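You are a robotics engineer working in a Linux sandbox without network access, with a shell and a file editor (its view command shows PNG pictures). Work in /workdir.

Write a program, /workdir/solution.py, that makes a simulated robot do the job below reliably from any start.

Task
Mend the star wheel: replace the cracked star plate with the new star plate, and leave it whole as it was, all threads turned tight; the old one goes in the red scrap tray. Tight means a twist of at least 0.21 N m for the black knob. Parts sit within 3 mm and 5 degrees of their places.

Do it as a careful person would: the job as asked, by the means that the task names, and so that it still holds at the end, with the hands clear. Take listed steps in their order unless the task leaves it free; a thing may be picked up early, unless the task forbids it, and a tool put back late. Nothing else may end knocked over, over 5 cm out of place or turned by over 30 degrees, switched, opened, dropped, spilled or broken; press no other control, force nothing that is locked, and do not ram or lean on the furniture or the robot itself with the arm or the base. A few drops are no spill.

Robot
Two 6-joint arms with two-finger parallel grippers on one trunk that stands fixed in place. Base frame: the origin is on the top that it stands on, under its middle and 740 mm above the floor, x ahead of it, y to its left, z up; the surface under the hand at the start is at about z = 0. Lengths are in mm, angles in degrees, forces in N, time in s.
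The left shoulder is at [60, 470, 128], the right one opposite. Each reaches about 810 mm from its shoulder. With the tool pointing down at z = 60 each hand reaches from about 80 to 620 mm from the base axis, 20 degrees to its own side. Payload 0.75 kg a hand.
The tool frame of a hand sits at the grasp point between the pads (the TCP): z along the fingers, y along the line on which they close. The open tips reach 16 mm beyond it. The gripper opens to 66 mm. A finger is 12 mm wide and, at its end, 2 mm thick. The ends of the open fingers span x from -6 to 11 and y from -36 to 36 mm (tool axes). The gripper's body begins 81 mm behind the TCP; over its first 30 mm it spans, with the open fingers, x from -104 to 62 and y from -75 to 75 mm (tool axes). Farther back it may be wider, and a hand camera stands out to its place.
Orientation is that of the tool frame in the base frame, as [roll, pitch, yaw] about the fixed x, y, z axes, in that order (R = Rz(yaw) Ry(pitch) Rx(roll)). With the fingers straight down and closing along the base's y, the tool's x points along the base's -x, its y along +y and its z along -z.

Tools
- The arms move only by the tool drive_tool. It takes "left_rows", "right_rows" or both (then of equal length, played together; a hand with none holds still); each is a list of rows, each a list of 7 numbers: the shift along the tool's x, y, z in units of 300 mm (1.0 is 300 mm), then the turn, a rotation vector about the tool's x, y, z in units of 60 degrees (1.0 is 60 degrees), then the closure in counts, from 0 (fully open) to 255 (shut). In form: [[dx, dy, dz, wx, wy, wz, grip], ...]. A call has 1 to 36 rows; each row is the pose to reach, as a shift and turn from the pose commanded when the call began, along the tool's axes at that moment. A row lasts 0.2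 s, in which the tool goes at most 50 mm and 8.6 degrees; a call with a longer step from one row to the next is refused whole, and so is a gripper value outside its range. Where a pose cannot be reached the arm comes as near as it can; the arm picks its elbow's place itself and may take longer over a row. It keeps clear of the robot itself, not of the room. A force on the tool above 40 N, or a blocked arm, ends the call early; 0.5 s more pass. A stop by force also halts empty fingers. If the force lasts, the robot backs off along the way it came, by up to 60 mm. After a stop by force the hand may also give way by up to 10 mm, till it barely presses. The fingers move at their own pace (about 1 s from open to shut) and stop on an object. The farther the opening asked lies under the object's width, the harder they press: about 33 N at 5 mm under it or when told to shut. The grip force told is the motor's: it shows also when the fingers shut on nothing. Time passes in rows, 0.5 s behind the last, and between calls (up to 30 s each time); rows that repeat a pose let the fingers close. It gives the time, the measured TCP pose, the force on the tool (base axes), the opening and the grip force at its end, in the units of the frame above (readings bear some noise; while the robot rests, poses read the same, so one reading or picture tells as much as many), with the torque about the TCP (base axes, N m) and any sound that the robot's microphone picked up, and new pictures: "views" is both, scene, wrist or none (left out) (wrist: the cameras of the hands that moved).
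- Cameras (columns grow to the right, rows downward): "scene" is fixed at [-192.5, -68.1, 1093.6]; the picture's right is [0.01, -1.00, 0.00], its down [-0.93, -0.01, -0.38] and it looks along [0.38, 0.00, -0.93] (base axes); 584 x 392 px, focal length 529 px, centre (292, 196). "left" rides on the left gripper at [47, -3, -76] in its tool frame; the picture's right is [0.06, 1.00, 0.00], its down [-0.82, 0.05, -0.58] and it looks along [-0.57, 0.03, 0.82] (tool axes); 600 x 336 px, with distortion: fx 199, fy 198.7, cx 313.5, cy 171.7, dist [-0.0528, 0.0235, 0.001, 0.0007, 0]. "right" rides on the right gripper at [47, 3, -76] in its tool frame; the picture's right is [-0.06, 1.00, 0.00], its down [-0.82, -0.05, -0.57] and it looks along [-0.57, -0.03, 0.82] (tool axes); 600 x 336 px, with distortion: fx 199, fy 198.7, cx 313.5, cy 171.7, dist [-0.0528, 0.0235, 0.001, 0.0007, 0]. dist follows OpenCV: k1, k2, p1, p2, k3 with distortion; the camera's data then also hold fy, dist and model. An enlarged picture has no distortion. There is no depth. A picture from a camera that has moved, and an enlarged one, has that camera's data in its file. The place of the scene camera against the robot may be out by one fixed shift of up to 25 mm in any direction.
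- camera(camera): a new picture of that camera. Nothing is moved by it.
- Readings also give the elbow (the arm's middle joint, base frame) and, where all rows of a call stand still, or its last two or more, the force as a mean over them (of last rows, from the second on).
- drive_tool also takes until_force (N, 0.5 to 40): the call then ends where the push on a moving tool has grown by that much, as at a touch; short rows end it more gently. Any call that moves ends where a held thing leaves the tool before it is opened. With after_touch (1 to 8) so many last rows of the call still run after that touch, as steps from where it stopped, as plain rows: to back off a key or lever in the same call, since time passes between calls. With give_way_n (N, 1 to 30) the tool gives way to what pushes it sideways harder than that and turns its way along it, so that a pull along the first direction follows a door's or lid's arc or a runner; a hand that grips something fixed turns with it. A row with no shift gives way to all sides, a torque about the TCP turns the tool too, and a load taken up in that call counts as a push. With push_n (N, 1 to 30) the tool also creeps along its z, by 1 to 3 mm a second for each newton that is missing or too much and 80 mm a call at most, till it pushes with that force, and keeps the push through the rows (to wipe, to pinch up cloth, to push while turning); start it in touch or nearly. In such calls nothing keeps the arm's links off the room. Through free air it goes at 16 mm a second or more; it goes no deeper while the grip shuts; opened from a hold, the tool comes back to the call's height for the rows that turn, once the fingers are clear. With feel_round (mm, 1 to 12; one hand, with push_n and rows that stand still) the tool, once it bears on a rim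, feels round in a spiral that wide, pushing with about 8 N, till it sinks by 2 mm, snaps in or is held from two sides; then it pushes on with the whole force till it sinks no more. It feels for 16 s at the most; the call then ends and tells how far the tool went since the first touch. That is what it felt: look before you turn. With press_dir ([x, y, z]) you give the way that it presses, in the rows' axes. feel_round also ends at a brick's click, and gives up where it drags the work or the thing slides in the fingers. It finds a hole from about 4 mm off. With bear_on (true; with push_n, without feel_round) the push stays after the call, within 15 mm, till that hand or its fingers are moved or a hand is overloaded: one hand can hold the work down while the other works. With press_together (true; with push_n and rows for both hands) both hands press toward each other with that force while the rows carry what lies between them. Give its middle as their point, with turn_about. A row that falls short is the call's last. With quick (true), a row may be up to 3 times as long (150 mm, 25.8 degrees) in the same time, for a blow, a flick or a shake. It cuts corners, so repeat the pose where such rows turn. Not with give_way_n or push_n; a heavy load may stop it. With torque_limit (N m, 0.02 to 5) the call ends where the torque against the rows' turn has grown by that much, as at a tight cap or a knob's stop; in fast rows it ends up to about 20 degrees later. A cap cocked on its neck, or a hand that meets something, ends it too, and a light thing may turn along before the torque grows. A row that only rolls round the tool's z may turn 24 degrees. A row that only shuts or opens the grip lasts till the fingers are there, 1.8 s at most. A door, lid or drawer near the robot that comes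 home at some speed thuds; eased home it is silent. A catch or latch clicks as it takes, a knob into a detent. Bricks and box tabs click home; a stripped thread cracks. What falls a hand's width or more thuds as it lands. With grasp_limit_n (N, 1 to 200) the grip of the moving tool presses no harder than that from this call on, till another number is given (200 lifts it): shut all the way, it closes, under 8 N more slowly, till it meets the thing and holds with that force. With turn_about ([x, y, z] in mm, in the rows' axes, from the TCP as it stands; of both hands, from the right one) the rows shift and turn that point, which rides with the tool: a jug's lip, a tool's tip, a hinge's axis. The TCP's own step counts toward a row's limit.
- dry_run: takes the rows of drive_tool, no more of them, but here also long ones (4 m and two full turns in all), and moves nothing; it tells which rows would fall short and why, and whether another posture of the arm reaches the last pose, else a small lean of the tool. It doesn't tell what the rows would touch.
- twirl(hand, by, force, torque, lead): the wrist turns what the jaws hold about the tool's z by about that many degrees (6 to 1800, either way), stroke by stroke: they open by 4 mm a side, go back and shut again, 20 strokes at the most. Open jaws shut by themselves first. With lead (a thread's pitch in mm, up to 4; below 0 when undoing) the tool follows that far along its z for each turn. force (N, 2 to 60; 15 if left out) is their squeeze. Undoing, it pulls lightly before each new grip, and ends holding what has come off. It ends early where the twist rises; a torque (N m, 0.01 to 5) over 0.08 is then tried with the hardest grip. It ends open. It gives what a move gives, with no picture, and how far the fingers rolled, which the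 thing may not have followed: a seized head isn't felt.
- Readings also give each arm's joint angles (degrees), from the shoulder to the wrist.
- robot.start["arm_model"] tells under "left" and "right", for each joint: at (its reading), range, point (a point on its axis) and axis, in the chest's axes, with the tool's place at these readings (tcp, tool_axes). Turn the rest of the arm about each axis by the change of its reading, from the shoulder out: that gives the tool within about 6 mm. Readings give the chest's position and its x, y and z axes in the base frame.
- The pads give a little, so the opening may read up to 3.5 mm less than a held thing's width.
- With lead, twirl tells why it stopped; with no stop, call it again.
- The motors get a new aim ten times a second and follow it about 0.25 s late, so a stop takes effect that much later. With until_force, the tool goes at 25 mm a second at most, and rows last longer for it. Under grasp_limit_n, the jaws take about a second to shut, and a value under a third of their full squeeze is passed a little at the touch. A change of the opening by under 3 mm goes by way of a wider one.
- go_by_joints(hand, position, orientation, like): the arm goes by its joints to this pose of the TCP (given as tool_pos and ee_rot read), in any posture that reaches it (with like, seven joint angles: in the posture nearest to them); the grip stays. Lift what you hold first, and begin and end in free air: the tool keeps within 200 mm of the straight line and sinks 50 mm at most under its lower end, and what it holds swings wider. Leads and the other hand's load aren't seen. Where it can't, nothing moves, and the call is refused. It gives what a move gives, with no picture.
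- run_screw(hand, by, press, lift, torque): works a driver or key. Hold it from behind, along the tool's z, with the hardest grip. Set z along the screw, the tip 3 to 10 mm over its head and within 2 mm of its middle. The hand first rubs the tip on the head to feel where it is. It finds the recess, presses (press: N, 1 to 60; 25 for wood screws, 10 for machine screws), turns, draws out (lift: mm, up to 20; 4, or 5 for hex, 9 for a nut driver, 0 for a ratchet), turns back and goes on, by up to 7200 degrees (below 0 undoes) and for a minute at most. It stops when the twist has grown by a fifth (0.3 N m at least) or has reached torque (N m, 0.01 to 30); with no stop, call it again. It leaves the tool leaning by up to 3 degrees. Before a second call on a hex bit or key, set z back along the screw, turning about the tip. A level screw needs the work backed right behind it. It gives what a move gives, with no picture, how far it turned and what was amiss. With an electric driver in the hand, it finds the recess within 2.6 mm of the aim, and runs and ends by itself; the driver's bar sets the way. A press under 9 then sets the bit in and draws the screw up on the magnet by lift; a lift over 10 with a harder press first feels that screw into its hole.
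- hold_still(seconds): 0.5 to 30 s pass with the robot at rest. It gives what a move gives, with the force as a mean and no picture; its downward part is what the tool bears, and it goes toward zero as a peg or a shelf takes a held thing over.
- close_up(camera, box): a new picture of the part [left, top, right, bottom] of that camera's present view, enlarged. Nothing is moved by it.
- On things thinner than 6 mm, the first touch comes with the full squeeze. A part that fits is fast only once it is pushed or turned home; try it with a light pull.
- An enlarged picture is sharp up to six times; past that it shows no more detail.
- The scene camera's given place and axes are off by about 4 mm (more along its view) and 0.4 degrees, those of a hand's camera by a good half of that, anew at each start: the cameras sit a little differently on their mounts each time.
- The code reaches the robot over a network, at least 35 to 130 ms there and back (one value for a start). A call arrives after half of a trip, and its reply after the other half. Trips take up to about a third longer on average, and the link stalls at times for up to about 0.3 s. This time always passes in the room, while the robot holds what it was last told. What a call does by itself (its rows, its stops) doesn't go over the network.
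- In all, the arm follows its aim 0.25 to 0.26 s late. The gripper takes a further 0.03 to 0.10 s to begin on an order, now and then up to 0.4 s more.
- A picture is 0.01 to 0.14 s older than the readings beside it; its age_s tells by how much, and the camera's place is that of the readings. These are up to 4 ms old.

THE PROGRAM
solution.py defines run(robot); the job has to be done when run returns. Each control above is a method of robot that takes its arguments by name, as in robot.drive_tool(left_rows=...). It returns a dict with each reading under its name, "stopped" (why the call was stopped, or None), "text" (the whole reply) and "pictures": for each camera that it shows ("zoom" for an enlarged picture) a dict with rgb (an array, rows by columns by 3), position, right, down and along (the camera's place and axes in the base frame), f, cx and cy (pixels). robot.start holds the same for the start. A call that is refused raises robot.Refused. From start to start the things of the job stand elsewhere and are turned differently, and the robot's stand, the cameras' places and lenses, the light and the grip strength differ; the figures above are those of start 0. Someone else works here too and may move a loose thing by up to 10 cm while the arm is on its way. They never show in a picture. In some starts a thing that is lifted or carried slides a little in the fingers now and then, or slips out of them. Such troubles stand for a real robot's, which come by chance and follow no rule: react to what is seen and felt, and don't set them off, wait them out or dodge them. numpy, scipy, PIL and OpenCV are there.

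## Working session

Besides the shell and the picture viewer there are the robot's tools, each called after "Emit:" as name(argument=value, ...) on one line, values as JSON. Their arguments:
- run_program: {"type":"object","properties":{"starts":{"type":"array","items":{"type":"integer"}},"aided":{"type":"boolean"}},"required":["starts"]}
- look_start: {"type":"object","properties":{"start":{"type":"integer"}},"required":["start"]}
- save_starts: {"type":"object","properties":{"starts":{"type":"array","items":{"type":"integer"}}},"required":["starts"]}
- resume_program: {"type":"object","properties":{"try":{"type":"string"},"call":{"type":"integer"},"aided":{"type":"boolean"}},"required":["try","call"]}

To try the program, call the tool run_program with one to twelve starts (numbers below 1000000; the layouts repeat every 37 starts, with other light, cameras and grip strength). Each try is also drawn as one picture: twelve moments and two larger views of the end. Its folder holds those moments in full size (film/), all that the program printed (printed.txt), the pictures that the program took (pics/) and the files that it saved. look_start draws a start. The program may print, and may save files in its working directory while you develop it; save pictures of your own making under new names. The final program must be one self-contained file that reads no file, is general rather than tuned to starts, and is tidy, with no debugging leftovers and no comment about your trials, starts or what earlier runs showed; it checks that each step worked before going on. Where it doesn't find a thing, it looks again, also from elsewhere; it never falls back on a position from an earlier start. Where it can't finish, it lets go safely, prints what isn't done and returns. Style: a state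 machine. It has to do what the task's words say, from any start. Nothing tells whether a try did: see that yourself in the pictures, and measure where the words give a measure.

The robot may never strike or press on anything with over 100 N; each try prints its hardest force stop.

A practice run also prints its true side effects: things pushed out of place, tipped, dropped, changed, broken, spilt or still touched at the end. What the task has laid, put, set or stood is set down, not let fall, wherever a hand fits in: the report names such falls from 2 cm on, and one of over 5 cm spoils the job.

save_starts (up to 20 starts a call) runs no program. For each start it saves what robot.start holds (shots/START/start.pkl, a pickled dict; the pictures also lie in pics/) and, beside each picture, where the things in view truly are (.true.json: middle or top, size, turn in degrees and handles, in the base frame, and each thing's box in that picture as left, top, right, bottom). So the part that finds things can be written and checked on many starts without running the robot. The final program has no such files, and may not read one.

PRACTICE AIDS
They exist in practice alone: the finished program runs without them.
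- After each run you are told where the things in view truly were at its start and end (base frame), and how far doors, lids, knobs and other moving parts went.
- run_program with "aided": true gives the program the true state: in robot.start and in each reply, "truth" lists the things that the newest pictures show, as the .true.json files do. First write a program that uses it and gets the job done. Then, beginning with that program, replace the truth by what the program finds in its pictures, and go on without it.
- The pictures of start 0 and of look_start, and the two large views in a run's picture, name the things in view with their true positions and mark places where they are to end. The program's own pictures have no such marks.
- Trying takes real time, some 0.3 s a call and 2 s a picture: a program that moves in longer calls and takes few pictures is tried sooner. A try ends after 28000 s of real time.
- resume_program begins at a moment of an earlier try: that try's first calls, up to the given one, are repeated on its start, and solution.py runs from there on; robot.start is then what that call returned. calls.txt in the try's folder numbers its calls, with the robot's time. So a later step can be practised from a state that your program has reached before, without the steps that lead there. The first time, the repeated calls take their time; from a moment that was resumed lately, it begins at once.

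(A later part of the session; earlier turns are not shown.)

```bash
cd /workdir; ls; cat mk.sh; wc -l dev/*.py tools/*.py; cat dev/a_geom.py dev/c_view.py
```

```text
__pycache__
dev
mk.sh
pics
runs
shots
solution.py
start0
tools
#!/bin/bash
cd /workdir; cat dev/a_geom.py dev/c_view.py dev/d_shapes.py dev/b_arm.py "$@" dev/dbg.py > solution.py; cat dev/a_geom.py dev/c_view.py dev/d_shapes.py dev/b_arm.py > tools/lib.py; python3 -m py_compile solution.py; date
   77 dev/a_geom.py
  181 dev/b_arm.py
   35 dev/base.py
    2 dev/blob.py
  138 dev/c_view.py
   35 dev/common.py
  130 dev/d_shapes.py
   25 dev/dbg.py
   19 dev/e1.py
   20 dev/e2.py
   42 dev/e3.py
   20 dev/e4.py
   24 dev/e5.py
   59 dev/e6.py
   57 dev/e7.py
   18 dev/kin.py
   24 tools/an.py
   73 tools/geo.py
  526 tools/lib.py
   12 tools/mont.py
 1517 total
import cv2
import numpy as np
from scipy import ndimage
from scipy.spatial.transform import Rotation

# ---------------------------------------------------------------------------
# Poses: 4 x 4 matrices, mm and degrees
# ---------------------------------------------------------------------------


def pose(position=(0, 0, 0), turn=(0, 0, 0)):
    """The pose with this position and this rotation vector."""
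    T = np.eye(4)
    T[:3, :3] = Rotation.from_rotvec(turn, degrees=True).as_matrix()
    T[:3, 3] = position
    return T


def upright(xy, z, yaw=0.0):
    return pose((xy[0], xy[1], z), (0, 0, yaw))


def hand_down(xy, z, yaw):
    """A tool pose with the fingers down and the camera looking toward yaw."""
    return upright(xy, z, yaw) @ pose(turn=(0, 180, 0))


def inverse(T):
    return np.linalg.inv(T)


def apply(T, points):
    return np.asarray(points, float) @ T[:3, :3].T + T[:3, 3]


def nudged(T, step):
    """T shifted by step[:3] and turned about its own origin by step[3:], in base axes."""
    moved = pose(T[:3, 3] + step[:3], step[3:])
    moved[:3, :3] = moved[:3, :3] @ T[:3, :3]
    return moved


def gap(start, end):
    """The step with which nudged() leads from start to end."""
    turn = Rotation.from_matrix(end[:3, :3] @ start[:3, :3].T).as_rotvec(degrees=True)
    return np.r_[end[:3, 3] - start[:3, 3], turn]


def raised(T, by):
    return pose((0, 0, by)) @ T


def at_height(T, z):
    return raised(T, z - T[2, 3])


def wrap(angle, period=360.0):
    return (angle + period / 2) % period - period / 2


def heading(vector):
    return float(np.degrees(np.arctan2(vector[1], vector[0])))


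def toward(yaw):
    return np.array([np.cos(np.radians(yaw)), np.sin(np.radians(yaw))])


def lean(T):
    """The angle between a pose's z axis and the vertical."""
    return float(np.degrees(np.arccos(min(1.0, abs(T[2, 2])))))


def norm(vector):
    return float(np.linalg.norm(vector))


# ---------------------------------------------------------------------------
# Pictures, and fitting the edges of known shapes to them
# ---------------------------------------------------------------------------


def camera_pose(picture):
    axes = np.array([picture["right"], picture["down"], picture["along"]]).T
    return pose(picture["position"], Rotation.from_matrix(axes).as_rotvec(degrees=True))


def sample(image, pixels):
    """The image's values at an (n, m, 2) array of pixels."""
    pixels = np.clip(pixels, -1e4, 1e4).astype(np.float32)
    return cv2.remap(image, pixels[..., 0], pixels[..., 1], cv2.INTER_LINEAR, borderMode=cv2.BORDER_REPLICATE)


def edge_field(image, blur, floor):
    """Cosine and sine of twice the edges' direction, fading where the contrast is under floor."""
    smooth = cv2.GaussianBlur(image, (0, 0), blur)
    dx = cv2.Sobel(smooth, cv2.CV_32F, 1, 0, scale=1 / 8)
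    dy = cv2.Sobel(smooth, cv2.CV_32F, 0, 1, scale=1 / 8)
    xx, xy, yy = (dx * dx).mean(2), (dx * dy).mean(2), (dy * dy).mean(2)
    return np.dstack([xx - yy, 2 * xy]) / (xx + yy + floor ** 2)[..., None]


class View:
    """A picture with its lens and the pose of its camera."""

    def __init__(self, picture, camera=None):
        self.rgb = np.asarray(picture["rgb"], np.float32)
        self.camera = camera_pose(picture) if camera is None else camera
        self.focal = np.array([picture["f"], picture.get("fy") or picture["f"]], float)
        self.centre = np.array([picture["cx"], picture["cy"]], float) - 0.5
        self.dist = np.zeros(5) if picture.get("dist") is None else np.array(picture["dist"], float)
        self.hidden = np.zeros(self.rgb.shape[:2], np.uint8)

    def hide(self, polygon):
        """Leave out the part of the picture that this polygon in space covers."""
        cv2.fillPoly(self.hidden, [np.clip(self.project(polygon), -2e4, 2e4).astype(np.int32)], 1)

    def project(self, points):
        local = apply(inverse(self.camera), points)
        depth = np.maximum(local[..., 2], 1.0)
        x, y = local[..., 0] / depth, local[..., 1] / depth
        k1, k2, p1, p2, k3 = self.dist
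        rr = x * x + y * y
        gain = 1 + rr * (k1 + rr * (k2 + rr * k3))
        bent = [x * gain + 2 * p1 * x * y + p2 * (rr + 2 * x * x), y * gain + p1 * (rr + 2 * y * y) + 2 * p2 * x * y]
        return np.stack(bent, -1) * self.focal + self.centre

    def on_level(self, pixels, z):
        """Where the rays through these pixels meet the level z."""
        flat = (np.reshape(pixels, (-1, 1, 2)) - self.centre) / self.focal
        flat = cv2.undistortPoints(flat, np.eye(3), self.dist).reshape(-1, 2)
        rays = np.c_[flat, np.ones(len(flat))] @ self.camera[:3, :3].T
        return self.camera[:3, 3] + rays * ((z - self.camera[2, 3]) / np.minimum(rays[:, 2:], -1e-3))

    def shows(self, pixels, margin=2):
        height, width = self.rgb.shape[:2]
        inside = np.clip(pixels, margin, np.array([width, height]) - 1 - margin)
        column, row = np.moveaxis(np.round(inside).astype(int), -1, 0)
        return np.all(inside == pixels, axis=-1) & (self.hidden[row, column] == 0)

    def edges(self, shape, T):
        """A shape's edge points at pose T: in space, in the picture, and their normals there."""
        points, tangents = shape(apply(inverse(T), self.camera[:3, 3]))
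        pixels = self.project(apply(T, points))
        along = self.project(apply(T, points + 0.05 * tangents)) - pixels
        along /= np.linalg.norm(along, axis=1)[:, None] + 1e-12
        keep = self.shows(pixels)
        return apply(T, points)[keep], pixels[keep], np.c_[-along[:, 1], along[:, 0]][keep]

    def nearest_edges(self, pixels, normals, reach):
        """How far along each normal the likeliest edge lies, and its contrast."""
        steps = np.arange(-reach - 2, reach + 2.01, 0.5)
        profile = sample(self.rgb, pixels[:, None] + normals[:, None] * steps[:, None])
        slope = 2 * ndimage.gaussian_filter1d(profile, 1.4, axis=1, order=1, mode="nearest")
        slope = np.sqrt((slope ** 2).mean(2))
        before, here, after = slope[:, :-2], slope[:, 1:-1], slope[:, 2:]
        merit = (here >= before) & (here > after)
        merit = merit * here / (here + 6) * np.exp(-0.5 * (steps[1:-1] / (0.7 * reach)) ** 2)
        best = np.arange(len(pixels)), merit.argmax(1)
        bend = np.minimum(before[best] - 2 * here[best] + after[best], -1e-6)
        shift = np.clip(0.25 * (before[best] - after[best]) / bend, -0.25, 0.25)
        return steps[1:-1][best[1]] + shift, here[best] * (merit[best] > 0)


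def fit(views, shape, guess, spread, reaches=(5, 3, 2, 1.5, 1.5), start=None):
    """The pose near guess at which shape lies on the views' edges, and the share of it that does.

    spread tells how far guess may be out, for each part of a step as in nudged().
    """
    T, share = guess if start is None else start, 0.0
    stiffness = np.diag(1 / np.array(spread, float) ** 2)
    for reach in reaches:
        slopes, misses, contrasts = [], [], []
        for view in views:
            points, pixels, normals = view.edges(shape, T)
            if not len(points):
                continue
            moves = [np.broadcast_to(axis, points.shape) for axis in np.eye(3)]
            moves += [np.radians(np.cross(axis, points - T[:3, 3])) for axis in np.eye(3)]
            slopes.append(((view.project(points + 0.01 * np.array(moves)) - pixels) * normals).sum(2).T / 0.01)
            miss, contrast = view.nearest_edges(pixels, normals, reach)
            misses.append(miss)
            contrasts.append(contrast)
        if sum(map(len, misses)) < 12:
            return T, 0.0
        slopes, misses, contrasts = np.vstack(slopes), np.concatenate(misses), np.concatenate(contrasts)
        step, off = np.zeros(6), gap(guess, T)
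        for scale in reach * np.array([1, 0.6, 0.4, 0.3, 0.25, 0.25]):
            weights = contrasts ** 2 / (contrasts ** 2 + 4) / (1 + ((misses - slopes @ step) / scale) ** 2) ** 2
            weighted = slopes.T * weights
            step = np.linalg.solve(weighted @ slopes + stiffness, weighted @ misses - stiffness @ off)
        T = nudged(T, step)
        share = float(np.mean((np.abs(misses - slopes @ step) < 0.6 * reach) & (contrasts > 1.2)))
    return T, share


def slide(view, shape, guess, span, step, yaws=(0,), blur=1.2):
    """The best match of shape among level shifts of guess by up to span and the given turns."""
    field = edge_field(view.rgb, blur, 1.5)
    line = np.arange(-span, span + 0.01, step)
    shifts = np.stack(np.meshgrid(line, line, [0.0]), -1).reshape(-1, 3)
    best = guess, -1.0
    for yaw in yaws:
        T = guess @ pose(turn=(0, 0, yaw))
        points, _, normals = view.edges(shape, T)
        if len(points) < 12:
            continue
        pixels = view.project(points + shifts[:, None])
        doubled = np.c_[normals[:, 0] ** 2 - normals[:, 1] ** 2, 2 * normals[:, 0] * normals[:, 1]]
        scores = ((sample(field, pixels) * doubled).sum(2) * view.shows(pixels)).mean(1)
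        if scores.max() > best[1]:
            best = pose(shifts[scores.argmax()]) @ T, float(scores.max())
    return best
```

```bash
cd /workdir; cat dev/d_shapes.py dev/b_arm.py dev/dbg.py
```

```text
# ---------------------------------------------------------------------------
# The parts' shapes. Each has its origin in the middle of its underside, and
# gives the edge points and their tangents as seen from an eye in its own frame.
# ---------------------------------------------------------------------------

PLATE_RADIUS, PLATE_THICK = 80.0, 10.0
POCKET_CIRCLE, POCKET_RADIUS = 74.0, 18.5
BORE_RADIUS, HOLE_RADIUS = 12.75, 4.75
STUDS = [36.0 * toward(angle) for angle in (0, 120, 240)]
POCKETS = [POCKET_CIRCLE * toward(angle) for angle in range(30, 360, 60)]


def arc(centre, radius, count, first=0.0, last=360.0):
    """Points on a circle's arc, and their directions from its centre."""
    normals = toward(first + (last - first) * (np.arange(count) + 0.5) / count).T
    return np.asarray(centre) + radius * normals, normals


def at_level(points, normals, z):
    flat = np.zeros(len(points))
    return np.c_[points, flat + z], np.c_[-normals[:, 1], normals[:, 0], flat]


def joined(pieces):
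    return np.vstack([piece[0] for piece in pieces]), np.vstack([piece[1] for piece in pieces])


def plate_outline():
    """The rim and the bore of a star plate, with normals that point out of the material."""
    R, C, r = PLATE_RADIUS, POCKET_CIRCLE, POCKET_RADIUS
    tooth = 30 - np.degrees(np.arccos((R * R + C * C - r * r) / (2 * R * C)))
    pocket = np.degrees(np.arccos((r * r + C * C - R * R) / (2 * r * C)))
    teeth = joined([arc((0, 0), R, 16, angle - tooth, angle + tooth) for angle in range(0, 360, 60)])
    hollows = [arc(at, r, 22, heading(-at) - pocket, heading(-at) + pocket) for at in POCKETS]
    points, normals = joined(hollows + [arc((0, 0), BORE_RADIUS, 30)])
    return joined([teeth, (points, -normals)])


OUTLINE = plate_outline()
HOLES = joined([(points, -normals) for points, normals in (arc(at, HOLE_RADIUS, 16) for at in STUDS)])


def in_plate(points):
    radius = np.linalg.norm(points, axis=-1)
    solid = (radius < PLATE_RADIUS) & (radius > BORE_RADIUS)
    for centres, size in ((POCKETS, POCKET_RADIUS), (STUDS, HOLE_RADIUS)):
        for centre in centres:
            solid &= np.linalg.norm(points - centre, axis=-1) > size
    return solid


def plate_shape(holes=True, faces=True):
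    """A star plate; faces: with the edges between its top and the sides in view."""
    points, normals = joined([OUTLINE, HOLES]) if holes else OUTLINE

    def shape(eye):
        sight = (eye[:2] - points) * PLATE_THICK / max(eye[2], 2 * PLATE_THICK)
        side = (sight * normals).sum(1)
        low = (side > 0) & ~in_plate(points + sight) & ~in_plate(points + sight / 2)
        top = (side <= 0) | (faces & (side > 2))
        return joined([at_level(points[top], normals[top], PLATE_THICK), at_level(points[low], normals[low], 0)])

    return shape


def segment(start, end, count):
    start, end = np.array(start, float), np.array(end, float)
    shares = (np.arange(count)[:, None] + 1) / (count + 1)
    return start + (end - start) * shares, np.tile((end - start) / norm(end - start), (count, 1))


def finger_shape(width):
    """The outline of the fingers' ends, in the tool's frame."""
    pieces = []
    for side in (-1, 1):
        y = side * width / 2
        pieces += [segment((-1.4, y, 16), (8.5, y, 16), 14),
                   segment((-1.4, y, 16), (-12.1, y + side * 2.97, -14), 24),
                   segment((8.5, y + side * 1.76, 16), (14.6, y + side * 14.8, -14), 24)]
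    return lambda eye: joined(pieces)


def finger_cover(width):
    """Two polygons in the tool's frame that cover the fingers as the hand's camera sees them."""
    corners = np.array([(9.5, -0.7, 17), (-2.4, -0.7, 17), (-29.5, 6.8, -60), (-29.5, 95, -60),
                        (22.5, 95, -24), (22.5, 24, -24), (17, 16, -17), (9.5, 2, 17)])
    return [(corners + (0, width / 2, 0)) * (1, side, 1) for side in (-1, 1)]


def circle(radius, z, count=40, centre=(0, 0)):
    return at_level(*arc(centre, radius, count), z)


def near_arc(radius, z, eye, count=20, half=75):
    return at_level(*arc((0, 0), radius, count, heading(eye) - half, heading(eye) + half), z)


def flanks(radius, low, high, eye, count=8):
    """The two straight sides of an upright cylinder's outline."""
    if norm(eye[:2]) < 1.5 * radius:
        return []
    spread = np.degrees(np.arccos(radius / norm(eye[:2])))
    feet = [radius * toward(heading(eye) + side * spread) for side in (-1, 1)]
    return [segment((*foot, low), (*foot, high), count) for foot in feet]


def spacer_shape(eye):
    pieces = [circle(10, 32), circle(4.75, 31, 24)] + flanks(10, 0, 32, eye)
    return joined(pieces + [near_arc(10, 0, eye)] * (norm(eye[:2]) > 20))


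def knob_shape(eye):
    """The brass ring in a knob's top."""
    return joined([circle(6.3, 22), circle(4.7, 22)])


def hub_shape(eye):
    corners = [np.array(corner) for corner in ((1, 1), (-1, 1), (-1, -1), (1, -1))]
    pieces = [circle(5, 13, 16, 53 * corner) for corner in corners]
    for start, end in zip(corners, corners[1:] + corners[:1]):
        z = 0 if eye[:2] @ (start + end) / 2 > 65 else 8.5
        pieces.append(segment((*65 * start, z), (*65 * end, z), 24))
    points, tangents = joined(pieces)
    crossing = points + (eye - points) * (45 - points[:, 2:]) / (eye[2] - points[:, 2:])
    free = np.linalg.norm(crossing[:, :2], axis=1) > 52
    rim, normals = arc((0, 0), 48, 80)
    return joined([(points[free], tangents[free]), circle(9.3, 60, 24),
                   at_level(rim, normals, np.where(normals @ eye[:2] > 48, 40.5, 49.5))])


# ---------------------------------------------------------------------------
# Arms
# ---------------------------------------------------------------------------


class Setback(Exception):
    """A step did not work out."""


class Chain:
    """The kinematics of one arm's six moving joints."""

    MOVING = [0, 1, 3, 4, 5, 6]

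    def __init__(self, model, chest):
        self.rest = np.array(model["at"])[self.MOVING]
        self.limits = np.array(model["range"])[self.MOVING]
        self.points = np.array(model["point"])[self.MOVING] + chest
        axes = np.array(model["axis"])[self.MOVING]
        self.axes = axes / np.linalg.norm(axes, axis=1)[:, None]
        turn = Rotation.from_matrix(np.array(model["tool_axes"]).T).as_rotvec(degrees=True)
        self.tool = pose(np.array(model["tcp"]) + chest, turn)

    def forward(self, joints):
        """The tool's pose, and its step (as in nudged) for a degree of each joint."""
        T, axes, points = np.eye(4), [], []
        for axis, point, angle in zip(self.axes, self.points, joints - self.rest):
            axes.append(T[:3, :3] @ axis)
            points.append(apply(T, point))
            T = T @ pose(point, axis * angle) @ pose(-point)
        T, axes = T @ self.tool, np.array(axes)
        return T, np.vstack([np.radians(np.cross(axes, T[:3, 3] - np.array(points))).T, axes.T])

    def solve(self, target, joints):
        """The joint angles near the given ones that reach target, or None."""
        joints = np.array(joints, float)
        for _ in range(25):
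            T, jacobian = self.forward(joints)
            step = np.linalg.lstsq(jacobian, gap(T, target), rcond=None)[0]
            joints += step / max(1.0, np.abs(step).max() / 25)
            if np.abs(step).max() < 0.01:
                return joints
        return None


class Arm:
    """One arm. Its poses are true ones: the readings, put right by what its camera saw."""

    PLAY = np.array([0.22, 0.7, 0.45, 0.17, 0.17, 0.22])  # how far friction lets each joint trail
    FORCE_STOP = 20.0

    def __init__(self, robot, side):
        self.robot, self.side = robot, side
        self.chain = Chain(robot.start["arm_model"][side], np.array(robot.start["chest position"]))
        self.shoulder = self.chain.points[1, :2]
        self.closure = 0
        self.lead = np.zeros(6)  # how far each joint's aim lies ahead of it
        self.offsets = np.zeros(6)  # true joint angles less the readings
        self.sightings = []
        self.joints = None
        self.note(robot.start)
        self.mount = inverse(self.read) @ camera_pose(robot.start["pictures"][side])

    # -- readings

    def note(self, reply, aimed=None):
        self.reply = reply
        self.read = pose(reply[self.side + "_tool_pos"])
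        self.read[:3, :3] = Rotation.from_euler("xyz", reply[self.side + "_ee_rot"], degrees=True).as_matrix()
        rounded = np.array(reply[self.side + "_joint angles"])[Chain.MOVING]
        joints = self.chain.solve(self.read, rounded)
        if joints is None or np.abs(joints - rounded).max() > 1:
            joints = rounded
        if aimed is None or reply["stopped"]:
            self.lead = np.zeros(6)
        else:
            self.lead = self.lead + aimed - (joints - self.joints)
        self.joints = joints
        self.width = reply[self.side + "_width"]
        self.force = np.array(reply[self.side + "_wrist_force"])
        return reply

    @property
    def tool(self):
        return self.chain.forward(self.joints + self.offsets)[0]

    @property
    def aim(self):
        return self.chain.forward(self.joints + self.offsets + self.lead)[0]

    def correct(self, tool):
        """Take tool as the true pose at the present readings."""
        joints = self.chain.solve(tool, self.joints + self.offsets)
        if joints is not None:
            self.offsets = joints - self.joints

    def outward(self, xy):
        return heading(np.asarray(xy)[:2] - self.shoulder)

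    def twist(self, T):
        """How far the hand is rolled from looking away from its shoulder."""
        return wrap(heading(-T[:3, 0]) - self.outward(T[:2, 3]))

    def look(self, box=None):
        if box is None:
            picture = self.robot.camera(camera=self.side)["pictures"][self.side]
        else:
            picture = self.robot.close_up(camera=self.side, box=[int(v) for v in box])["pictures"]["zoom"]
        view = View(picture, self.tool @ self.mount)
        for cover in finger_cover(self.width):
            view.hide(apply(self.tool, cover))
        return view

    # -- motion

    def play(self, steps, **options):
        """Move the joints' aim through these steps, each counted from the present aim."""
        aim = self.joints + self.lead
        start = inverse(self.chain.forward(aim)[0])
        rows = []
        for step in steps:
            row = gap(np.eye(4), start @ self.chain.forward(aim + step)[0])
            rows.append([*map(float, row[:3] / 300), *map(float, row[3:] / 60), self.closure])
        return self.note(self.robot.drive_tool(**{self.side + "_rows": rows}, **options), steps[-1])

    def follow(self, poses, **options):
        """Go through the poses, each joint's aim leading by its play. False if stopped."""
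        joints, aims = self.joints + self.offsets, []
        lead = np.clip(self.lead, -self.PLAY, self.PLAY)
        for T in poses:
            after = self.chain.solve(T, joints)
            if after is None or np.any(after < self.chain.limits[:, 0]) or np.any(after > self.chain.limits[:, 1]):
                raise Setback(f"the {self.side} hand cannot reach {np.round(T[:3, 3])}")
            lead = np.clip(lead + 4 * (after - joints), -self.PLAY, self.PLAY)
            joints = after
            aims.append(joints + lead)
        start = self.joints + self.offsets + self.lead
        for first in range(0, len(aims), 36):
            batch = aims[first:first + 36]
            if self.play([aim - start for aim in batch], **options)["stopped"]:
                return False
            start = batch[-1]
        return True

    def path(self, start, end, stride):
        """Poses along a straight line, rolling the way that the wrist's range allows."""
        roll = self.twist(end) - self.twist(start) + wrap(self.outward(end[:2, 3]) - self.outward(start[:2, 3]))
        step = gap(nudged(start, np.r_[0, 0, 0, 0, 0, roll]), end)
        count = int(np.ceil(max(1, norm(step[:3]) / stride, (abs(roll) + norm(step[3:])) / 6)))
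        shares = np.arange(1, count + 1) / count
        return [nudged(nudged(start, np.r_[0, 0, 0, 0, 0, roll * s]), step * s) for s in shares]

    def move(self, *targets, stride=30.0, **options):
        poses = [self.tool]
        for target in targets:
            poses += self.path(poses[-1], target, stride)
        return self.follow(poses[1:], **options)

    def settle(self, target, within=0.5, point=(0, 0, 0), tries=12):
        """Work off what friction leaves between the free hand and target, judged at a point of the tool."""
        for _ in range(tries):
            self.lead = np.clip(self.lead, -self.PLAY, self.PLAY)
            T, jacobian = self.chain.forward(self.joints + self.offsets)
            jacobian[:3] += np.radians(np.cross(jacobian[3:].T, T[:3, :3] @ point)).T
            miss = gap(T @ pose(point), target @ pose(point))
            if abs(miss[2]) > 1.5 + within or norm(miss[3:5]) > 0.6 + within or norm(miss[:2]) > 2.5 + within:
                step = np.linalg.solve(jacobian, miss)
            elif norm(miss[:2]) > within or abs(miss[5]) > within:
                step = np.r_[0, 0, 0, 0.8 * np.linalg.solve(jacobian[[0, 1, 5], 3:], miss[[0, 1, 5]])]
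            else:
                return True
            lead = np.clip(6 * step, -self.PLAY, self.PLAY)
            change = np.where(np.abs(step) > 0.06, step + lead - self.lead, -0.3 * self.lead)
            self.play([change / 2, change])
        return False

    def jaws(self, width, **options):
        self.closure = int(np.clip(round(255 * (1 - width / 66)), 0, 255))
        self.play([np.zeros(6)], **options)


import pickle, traceback
np.set_printoptions(suppress=True,precision=2,linewidth=200)
LOG=[]
_look=Arm.look
def look(self,box=None):
    v=_look(self,box)
    LOG.append(dict(side=self.side,box=box,rgb=cv2.imencode('.png',v.rgb.astype(np.uint8))[1],cam=v.camera,focal=v.focal,centre=v.centre,dist=v.dist,read=self.read,tool=self.tool,joints=self.joints,offsets=self.offsets,mount=self.mount,width=self.width,n=self.robot._n,hidden=cv2.imencode('.png',v.hidden)[1]))
    return v
Arm.look=look
_note=Arm.note
def note(self,reply,aimed=None):
    r=_note(self,reply,aimed)
    known=('tool_pos','ee_rot','wrist_force','wrist_torque','width','grasp_force','joint angles','elbow','chest','joints allow','mean force','clock','stops so far')
    extra=[l for l in r['text'].split('\n') if not any(k in l.split(':')[0] for k in known)]
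    if r['stopped'] or extra: print('   !!',self.robot._n,r['clock'],self.side,self.tool[:3,3],self.width,self.force,r['stopped'],extra if not r['stopped'] or len(extra)>1 else '')
    return r
Arm.note=note
_run=run
def run(robot):
    import sys
    out=sys.stdout; sys.stdout=open('out.txt','w',buffering=1)
    try: _run(robot)
    except Exception: print(traceback.format_exc()[-1200:]); out.write('EXC\n')
    sys.stdout=out
    pickle.dump((LOG,robot.start['arm_model'] if 'arm_model' in robot.start else None),open('log.pkl','wb'))
```

```bash
cd /workdir; cat dev/common.py dev/e6.py dev/e7.py; cat tools/an.py
```

```text
def calib(a):
    v=a.look((163,90,463,258)); v.camera=a.mount; sh=finger_shape(a.width)
    S,sc=slide(v,sh,np.eye(4),10,.5,blur=2.5)
    F,share=fit([v],sh,np.eye(4),(4,4,4,.1,.1,.25),reaches=(10,7,5,3,2,1.5,1.5),start=S)
    a.mount=inverse(F)@a.mount; print('calib',a.side,round(sc,2),round(share,2),gap(np.eye(4),F))
def locate(a,B,shape,span=25):
    v=a.look()
    S,sc=slide(v,shape,B,span,1.5)
    F,sh=fit([v],shape,B,(15,15,15,5,5,5),start=S)
    T=B@inverse(F)@a.tool; print('locate',round(sc,2),round(sh,2),gap(a.tool,T),'->',T[:3,3]); a.correct(T)
def tell(a,r):
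    print('  ',a.robot._n,r['clock'],a.tool[:3,3],round(a.twist(a.tool),1),'w',a.width,'F',a.force,r[a.side+'_wrist_torque'][2])
def shot(robot,P,size=110):
    v=View(robot.start['pictures']['scene']); u=v.project(np.array(P,float))
    robot.close_up(camera='scene',box=[int(u[0]-size/2),int(u[1]-size/3),int(u[0]+size/2),int(u[1]+size/3)])
def roll(a,by,rise=0,step=22,**kw):
    n=int(np.ceil(abs(by)/step))
    rows=[[0,0,-rise*k/n/300,0,0,by*k/n/60,a.closure] for k in range(1,n+1)]
    J=a.chain.forward(a.joints)[1]; z=a.read[:3,2]
    return a.note(a.robot.drive_tool(**{a.side+'_rows':rows},**kw),np.linalg.solve(J,np.r_[-z*rise,0,0,0])+np.r_[0,0,0,0,0,by*np.sign(J[3:,5]@z)])
def shift(a,d,n=2,**kw):
    J=a.chain.forward(a.joints+a.offsets)[1]; s=np.linalg.solve(J,np.r_[d,0,0,0])
    return a.play([s*k/n for k in range(1,n+1)],**kw)
def ring(a,k):
    v=a.look((253,130,373,220)); rgb=v.rgb
    m=((rgb[...,0]-rgb[...,2])>25).astype(np.uint8)
    cs=cv2.findContours(m,cv2.RETR_EXTERNAL,cv2.CHAIN_APPROX_NONE)[0]
    if not cs: return print('no ring')
    c=max(cs,key=cv2.contourArea)[:,0].astype(float)
    best=None
    for z in np.arange(100,190,.1):
        P=v.on_level(c,z)[:,:2]; s=np.linalg.lstsq(np.c_[2*P,np.ones(len(P))],(P**2).sum(1),rcond=None)[0]
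        e=norm(s[:2]-k)
        if best is None or e<best[0]: best=(e,z,np.sqrt(s[2]+s[:2]@s[:2]))
    print('     ring',np.array(best))
def run(robot):
    L,R=Arm(robot,'left'),Arm(robot,'right')
    W=np.array([t for t in robot.start['truth'] if t['name']=='blue star plate'][0]['centre'][:2])
    B=upright(W,92,0); C=upright(W,50,0)
    R.move(hand_down((280,-470),250,0),hand_down((290,-490),110,0)); calib(R); R.move(hand_down((280,-470),250,0))
    L.move(hand_down((280,470),250,0),hand_down((290,490),110,0)); calib(L)
    L.jaws(42)
    def setdown(a,xy,z,yaw,w,up=160):
        a.move(at_height(a.tool,up),hand_down(xy,up,yaw),hand_down(xy,z+14,yaw)); a.settle(hand_down(xy,z+14,yaw),1.5); tell(a,a.reply); a.look()
        for i in range(7):
            a.move(hand_down(xy,z+9-3*i,yaw)); print('     z',z+9-3*i,round(a.tool[2,3],1),a.force)
            if a.tool[2,3]-(z+9-3*i)>3.5: break
        a.jaws(w); a.move(hand_down(xy,z+50,yaw),stride=12); a.look()
    for j in range(3):
        k=W+STUDS[j]; yaw=L.outward(k)-160
        L.move(at_height(L.tool,180),hand_down(k,180,yaw)); locate(L,B,plate_shape(False,False))
        T=hand_down(k,150,yaw); L.move(T); L.settle(T,1.5)
        T=hand_down(k,123,yaw); L.move(T,stride=8); L.settle(T)
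        for i in range(9):
            L.jaws(0); roll(L,-315,rise=1.1)
            if i>=6:
                z=L.tool[2,3]
                tell(L,shift(L,(0,0,10)))
                if L.tool[2,3]-z>1.5: break
                shift(L,(0,0,-10))
            L.jaws(42); roll(L,315)
        h=z-131
        L.move(raised(L.tool,20),stride=8); L.look((213,115,413,227))
        setdown(L,(330,470+50*j),22+h,0,42)
    def tooth(a,P,ang,dz):
        xy=P[:2,3]+60.6*toward(ang); z=P[2,3]+17-dz
        a.jaws(52); a.move(at_height(a.tool,180),hand_down(xy,170,ang+180)); locate(a,P,plate_shape(False,True))
        T=hand_down(xy,z+25,ang+180); a.move(T); a.settle(T,1.5); locate(a,P,plate_shape(False,True),4)
        T=hand_down(xy,z,ang+180); a.move(T,stride=8); a.settle(T); a.jaws(0); tell(a,a.reply)
        G=inverse(a.tool)@P
        for up in list(range(12,int(135-P[2,3]),12)):
            a.move(raised(T,up),stride=4); tell(a,a.reply)
            v=a.look(); F,sh=fit([v],plate_shape(),a.tool@G,(3,3,3,3,3,3),reaches=(8,5,3,2,1.5,1.5)); print('   held',round(sh,2),gap(P,F),gap(a.tool@G,F))
        shot(robot,(*W,100),130)
        return z-P[2,3]
    h=tooth(L,B,120,0)
    setdown(L,np.array((290,350))+60.6*toward(150),h,-30,52)
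    for j in range(3):
        k=W+STUDS[j]; yaw=L.outward(k)
        L.jaws(36); L.move(at_height(L.tool,170),hand_down(k,170,yaw)); locate(L,C,plate_shape(False,True))
        T=hand_down(k,135,yaw); L.move(T); L.settle(T,1.5); L.look((213,65,413,177))
        T=hand_down(k,84,yaw); L.move(T,stride=8); L.settle(T); L.jaws(0); tell(L,L.reply); h=L.tool[2,3]-60
        L.move(raised(T,70),stride=6); tell(L,L.reply); L.look((213,100,413,212))
        setdown(L,(260,480+50*j),h,0,36)
    L.move(hand_down((280,470),200,0))
    shot(robot,(*W,70),110)
    h=tooth(R,C,240,0)
    tr=W+(30,-290)
    setdown(R,tr+60.6*toward(240),h+4,60,52)
    R.move(at_height(R.tool,200),hand_down((280,-470),200,0))
    shot(robot,(*W,70),100)
    L.move(hand_down(W+(0,30),170,-60)); L.look(); L.look((213,35,413,147))
    L.move(hand_down(W+(-60,130),170,-60)); L.look()
    pickle.dump([(a.mount,a.offsets) for a in (L,R)],open('st.pkl','wb'))
def run(robot):
    print([k for k in robot.start if 'left' not in k and 'right' not in k],robot._n)
    robot.start={**robot.hold_still(seconds=0.5),**BLOB[0]}
    L,R=Arm(robot,'left'),Arm(robot,'right')
    (L.mount,L.offsets),(R.mount,R.offsets)=BLOB[1]
    W=np.array([175.,50]); B=upright(W,92,0); C=upright(W,50,0); H=upright(W,0)
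    def find(a,P,shape,span,box=None,sp=(9,9,4,1,1,5)):
        if box is not None:
            v=View(BLOB[0]['pictures']['left'],a.tool@a.mount); u=v.project(P[:3,3]+(0,0,18)); box=(u[0]-box/2,u[1]-box*.28,u[0]+box/2,u[1]+box*.28)
        v=a.look(box); S,sc=slide(v,shape,P,span,1 if box is None else .5,blur=1.2 if box is None else 2); F,sh=fit([v],shape,P,sp,start=S); print('find',round(sc,2),round(sh,2),gap(P,F)); return F
    def held(a,G,shape,box=None,sp=(3,3,3,3,3,3)):
        v=a.look(box); v.camera=a.mount; S,sc=slide(v,shape,G,3,.3,blur=2); F,sh=fit([v],shape,G,sp,reaches=(8,5,3,2,1.5,1.5),start=S); print('held',round(sh,2),F[:3,3],gap(G,F)); return F
    def insert(a,G,S,w,shape,ref,refshape,box=None,sp=(3,3,3,3,3,3)):
        T=at_height(S,122)@inverse(G); a.move(at_height(a.tool,165),at_height(T,165),T); a.settle(T,1.5)
        G=held(a,G,shape,box,sp)
        if ref is not None: locate(a,ref,refshape,2)
        T=at_height(S,115)@inverse(G); a.move(T); n=robot._n; print(a.settle(T,.4,G[:3,3]),robot._n-n)
        for z in [108,104]+list(np.linspace(100,S[2,3],5))*int(S[2,3]<80)+[S[2,3],S[2,3]-2]*int(S[2,3]<100):
            a.move(at_height(S,z)@inverse(G),stride=3); print('    z',z,gap(at_height(S,0),a.tool@G),a.force)
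        return G
    def plate(P,ang,S,dz,ref,refshape):
        xy=P[:2,3]+30*toward(ang); L.jaws(52)
        L.move(at_height(L.tool,165),hand_down(xy,165,ang+180),hand_down(xy,P[2,3]+100,ang+180)); P=find(L,P,plate_shape(),15)
        t=60*round((ang-heading(P[:3,0]))/60)
        T=P@hand_down(61.5*toward(t),17-dz,t+180); L.move(raised(T,25)); L.settle(raised(T,25),1.5); P=find(L,P,plate_shape(),3)
        T=P@hand_down(61.5*toward(t),17-dz,t+180); L.move(T,stride=8); L.settle(T); L.jaws(0); tell(L,L.reply)
        G=inverse(L.tool)@P@pose(turn=(0,0,t-120)); L.move(raised(T,20),stride=5); G=held(L,G,plate_shape())
        G=insert(L,G,S,52,plate_shape(),None,None)
        L.jaws(52); tell(L,L.reply); L.move(at_height(L.tool,150),stride=10); find(L,S,plate_shape(False),3)
    L.jaws(52); L.move(hand_down(W+40*toward(120),150,-60)); locate(L,H,hub_shape,5)
    plate(upright((166,215),24,-5),115,C,3,H,hub_shape)
    for j in range(3):
        P=upright((260,480+50*j),0); L.jaws(36); L.move(at_height(L.tool,160),hand_down(P[:2,3],160,0),hand_down(P[:2,3],70,0))
        P=find(L,P,spacer_shape,8,150,(5,5,2,.5,.5,.1))
        T=hand_down(P[:2,3]+3*toward(0),P[2,3]+22,0); L.settle(raised(T,40),1.5); L.move(T,stride=8); L.settle(T,.7); L.jaws(0); tell(L,L.reply)
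        G=inverse(L.tool)@P; L.move(raised(T,30),stride=8); sp=(3,1,3,1,3,.1); G=held(L,G,spacer_shape,(213,100,413,212),sp)
        k=W+STUDS[j]; G=insert(L,G,upright(k,60,L.outward(k)),36,spacer_shape,C,plate_shape(False),(213,100,413,212),sp)
        L.jaws(36); L.move(at_height(L.tool,150),stride=10)
    plate(upright((290,350),0,30),150,B,0,C,None)
    shot(robot,(*W,90),110)
    for j in range(1,3):
        P=upright((330,470+50*j),0); L.jaws(42); L.move(at_height(L.tool,160),hand_down(P[:2,3],160,0),hand_down(P[:2,3],70,0))
        P=find(L,P,knob_shape,8,120,(5,5,2,.5,.5,.1))
        T=hand_down(P[:2,3],P[2,3]+21,0); L.settle(raised(T,30),1.5); L.move(T,stride=8); L.settle(T,.4); L.jaws(0); tell(L,L.reply)
        G=inverse(L.tool)@P; L.move(raised(T,30),stride=8); sp=(2,1,2,1,2,.1); G=held(L,G,knob_shape,(253,130,373,197),sp)
        k=W+STUDS[j]; G=insert(L,G,upright(k,102,L.outward(k)+155),36,knob_shape,B,plate_shape(False),(253,130,373,197),sp)
        for i in range(6):
            tell(L,roll(L,315,rise=-1.1,torque_limit=.15)); L.jaws(42); roll(L,-315); tell(L,L.reply); ring(L,k); L.jaws(0)
        if j==1:
            tell(L,roll(L,200,step=6,torque_limit=.1))
            for i in range(8):
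                r=roll(L,2); tell(L,r)
                if abs(r['left_wrist_torque'][2])>.45: break
        else:
            tell(L,roll(L,300,torque_limit=.1))
            for i in range(2): tell(L,roll(L,20,step=1,torque_limit=.2))
        L.jaws(42); ring(L,k); L.move(at_height(L.tool,160))
import sys,glob,pickle,json; sys.path.insert(0,'/workdir/tools')
from lib import *
from PIL import Image
np.set_printoptions(suppress=True,precision=2,linewidth=200)
def loadlog(d):
    L,m=pickle.load(open(glob.glob(f'/workdir/runs/{d}/log.pkl')[0],'rb'))
    for e in L:
        v=View.__new__(View); v.rgb=cv2.imdecode(e['rgb'],1).astype(np.float32); v.camera=e['cam']; v.focal=e['focal']; v.centre=e['centre']; v.dist=e['dist']; e['v']=v; v.hidden=cv2.imdecode(e['hidden'],0) if 'hidden' in e else np.zeros(v.rgb.shape[:2],np.uint8)
    return L
def draw(v,items=(),s=1,crop=None):
    im=cv2.resize(v.rgb.astype(np.uint8),None,fx=s,fy=s,interpolation=cv2.INTER_CUBIC)
    for it,c in zip(items,[(255,0,0),(0,255,0),(255,255,0),(255,0,255),(0,255,255)]*5):
        uv=v.edges(*it)[1] if isinstance(it,tuple) else v.project(np.array(it,float).reshape(-1,3))
        for u in uv:
            x,y=int((u[0]+.5)*s),int((u[1]+.5)*s)
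            if s>1.5 or not isinstance(it,tuple): cv2.circle(im,(x,y),1,c,-1)
            elif 0<=x<im.shape[1] and 0<=y<im.shape[0]: im[y,x]=c
    if crop: im=im[int(crop[1]*s):int(crop[3]*s),int(crop[0]*s):int(crop[2]*s)]
    return im
def grid(ims,cols,out='/tmp/a.png'):
    w=max(i.shape[1] for i in ims);h=max(i.shape[0] for i in ims);rows=(len(ims)+cols-1)//cols
    M=np.zeros((h*rows,w*cols,3),np.uint8)
    for k,i in enumerate(ims): M[k//cols*h:k//cols*h+i.shape[0],k%cols*w:k%cols*w+i.shape[1]]=i
    Image.fromarray(M).save(out)
```

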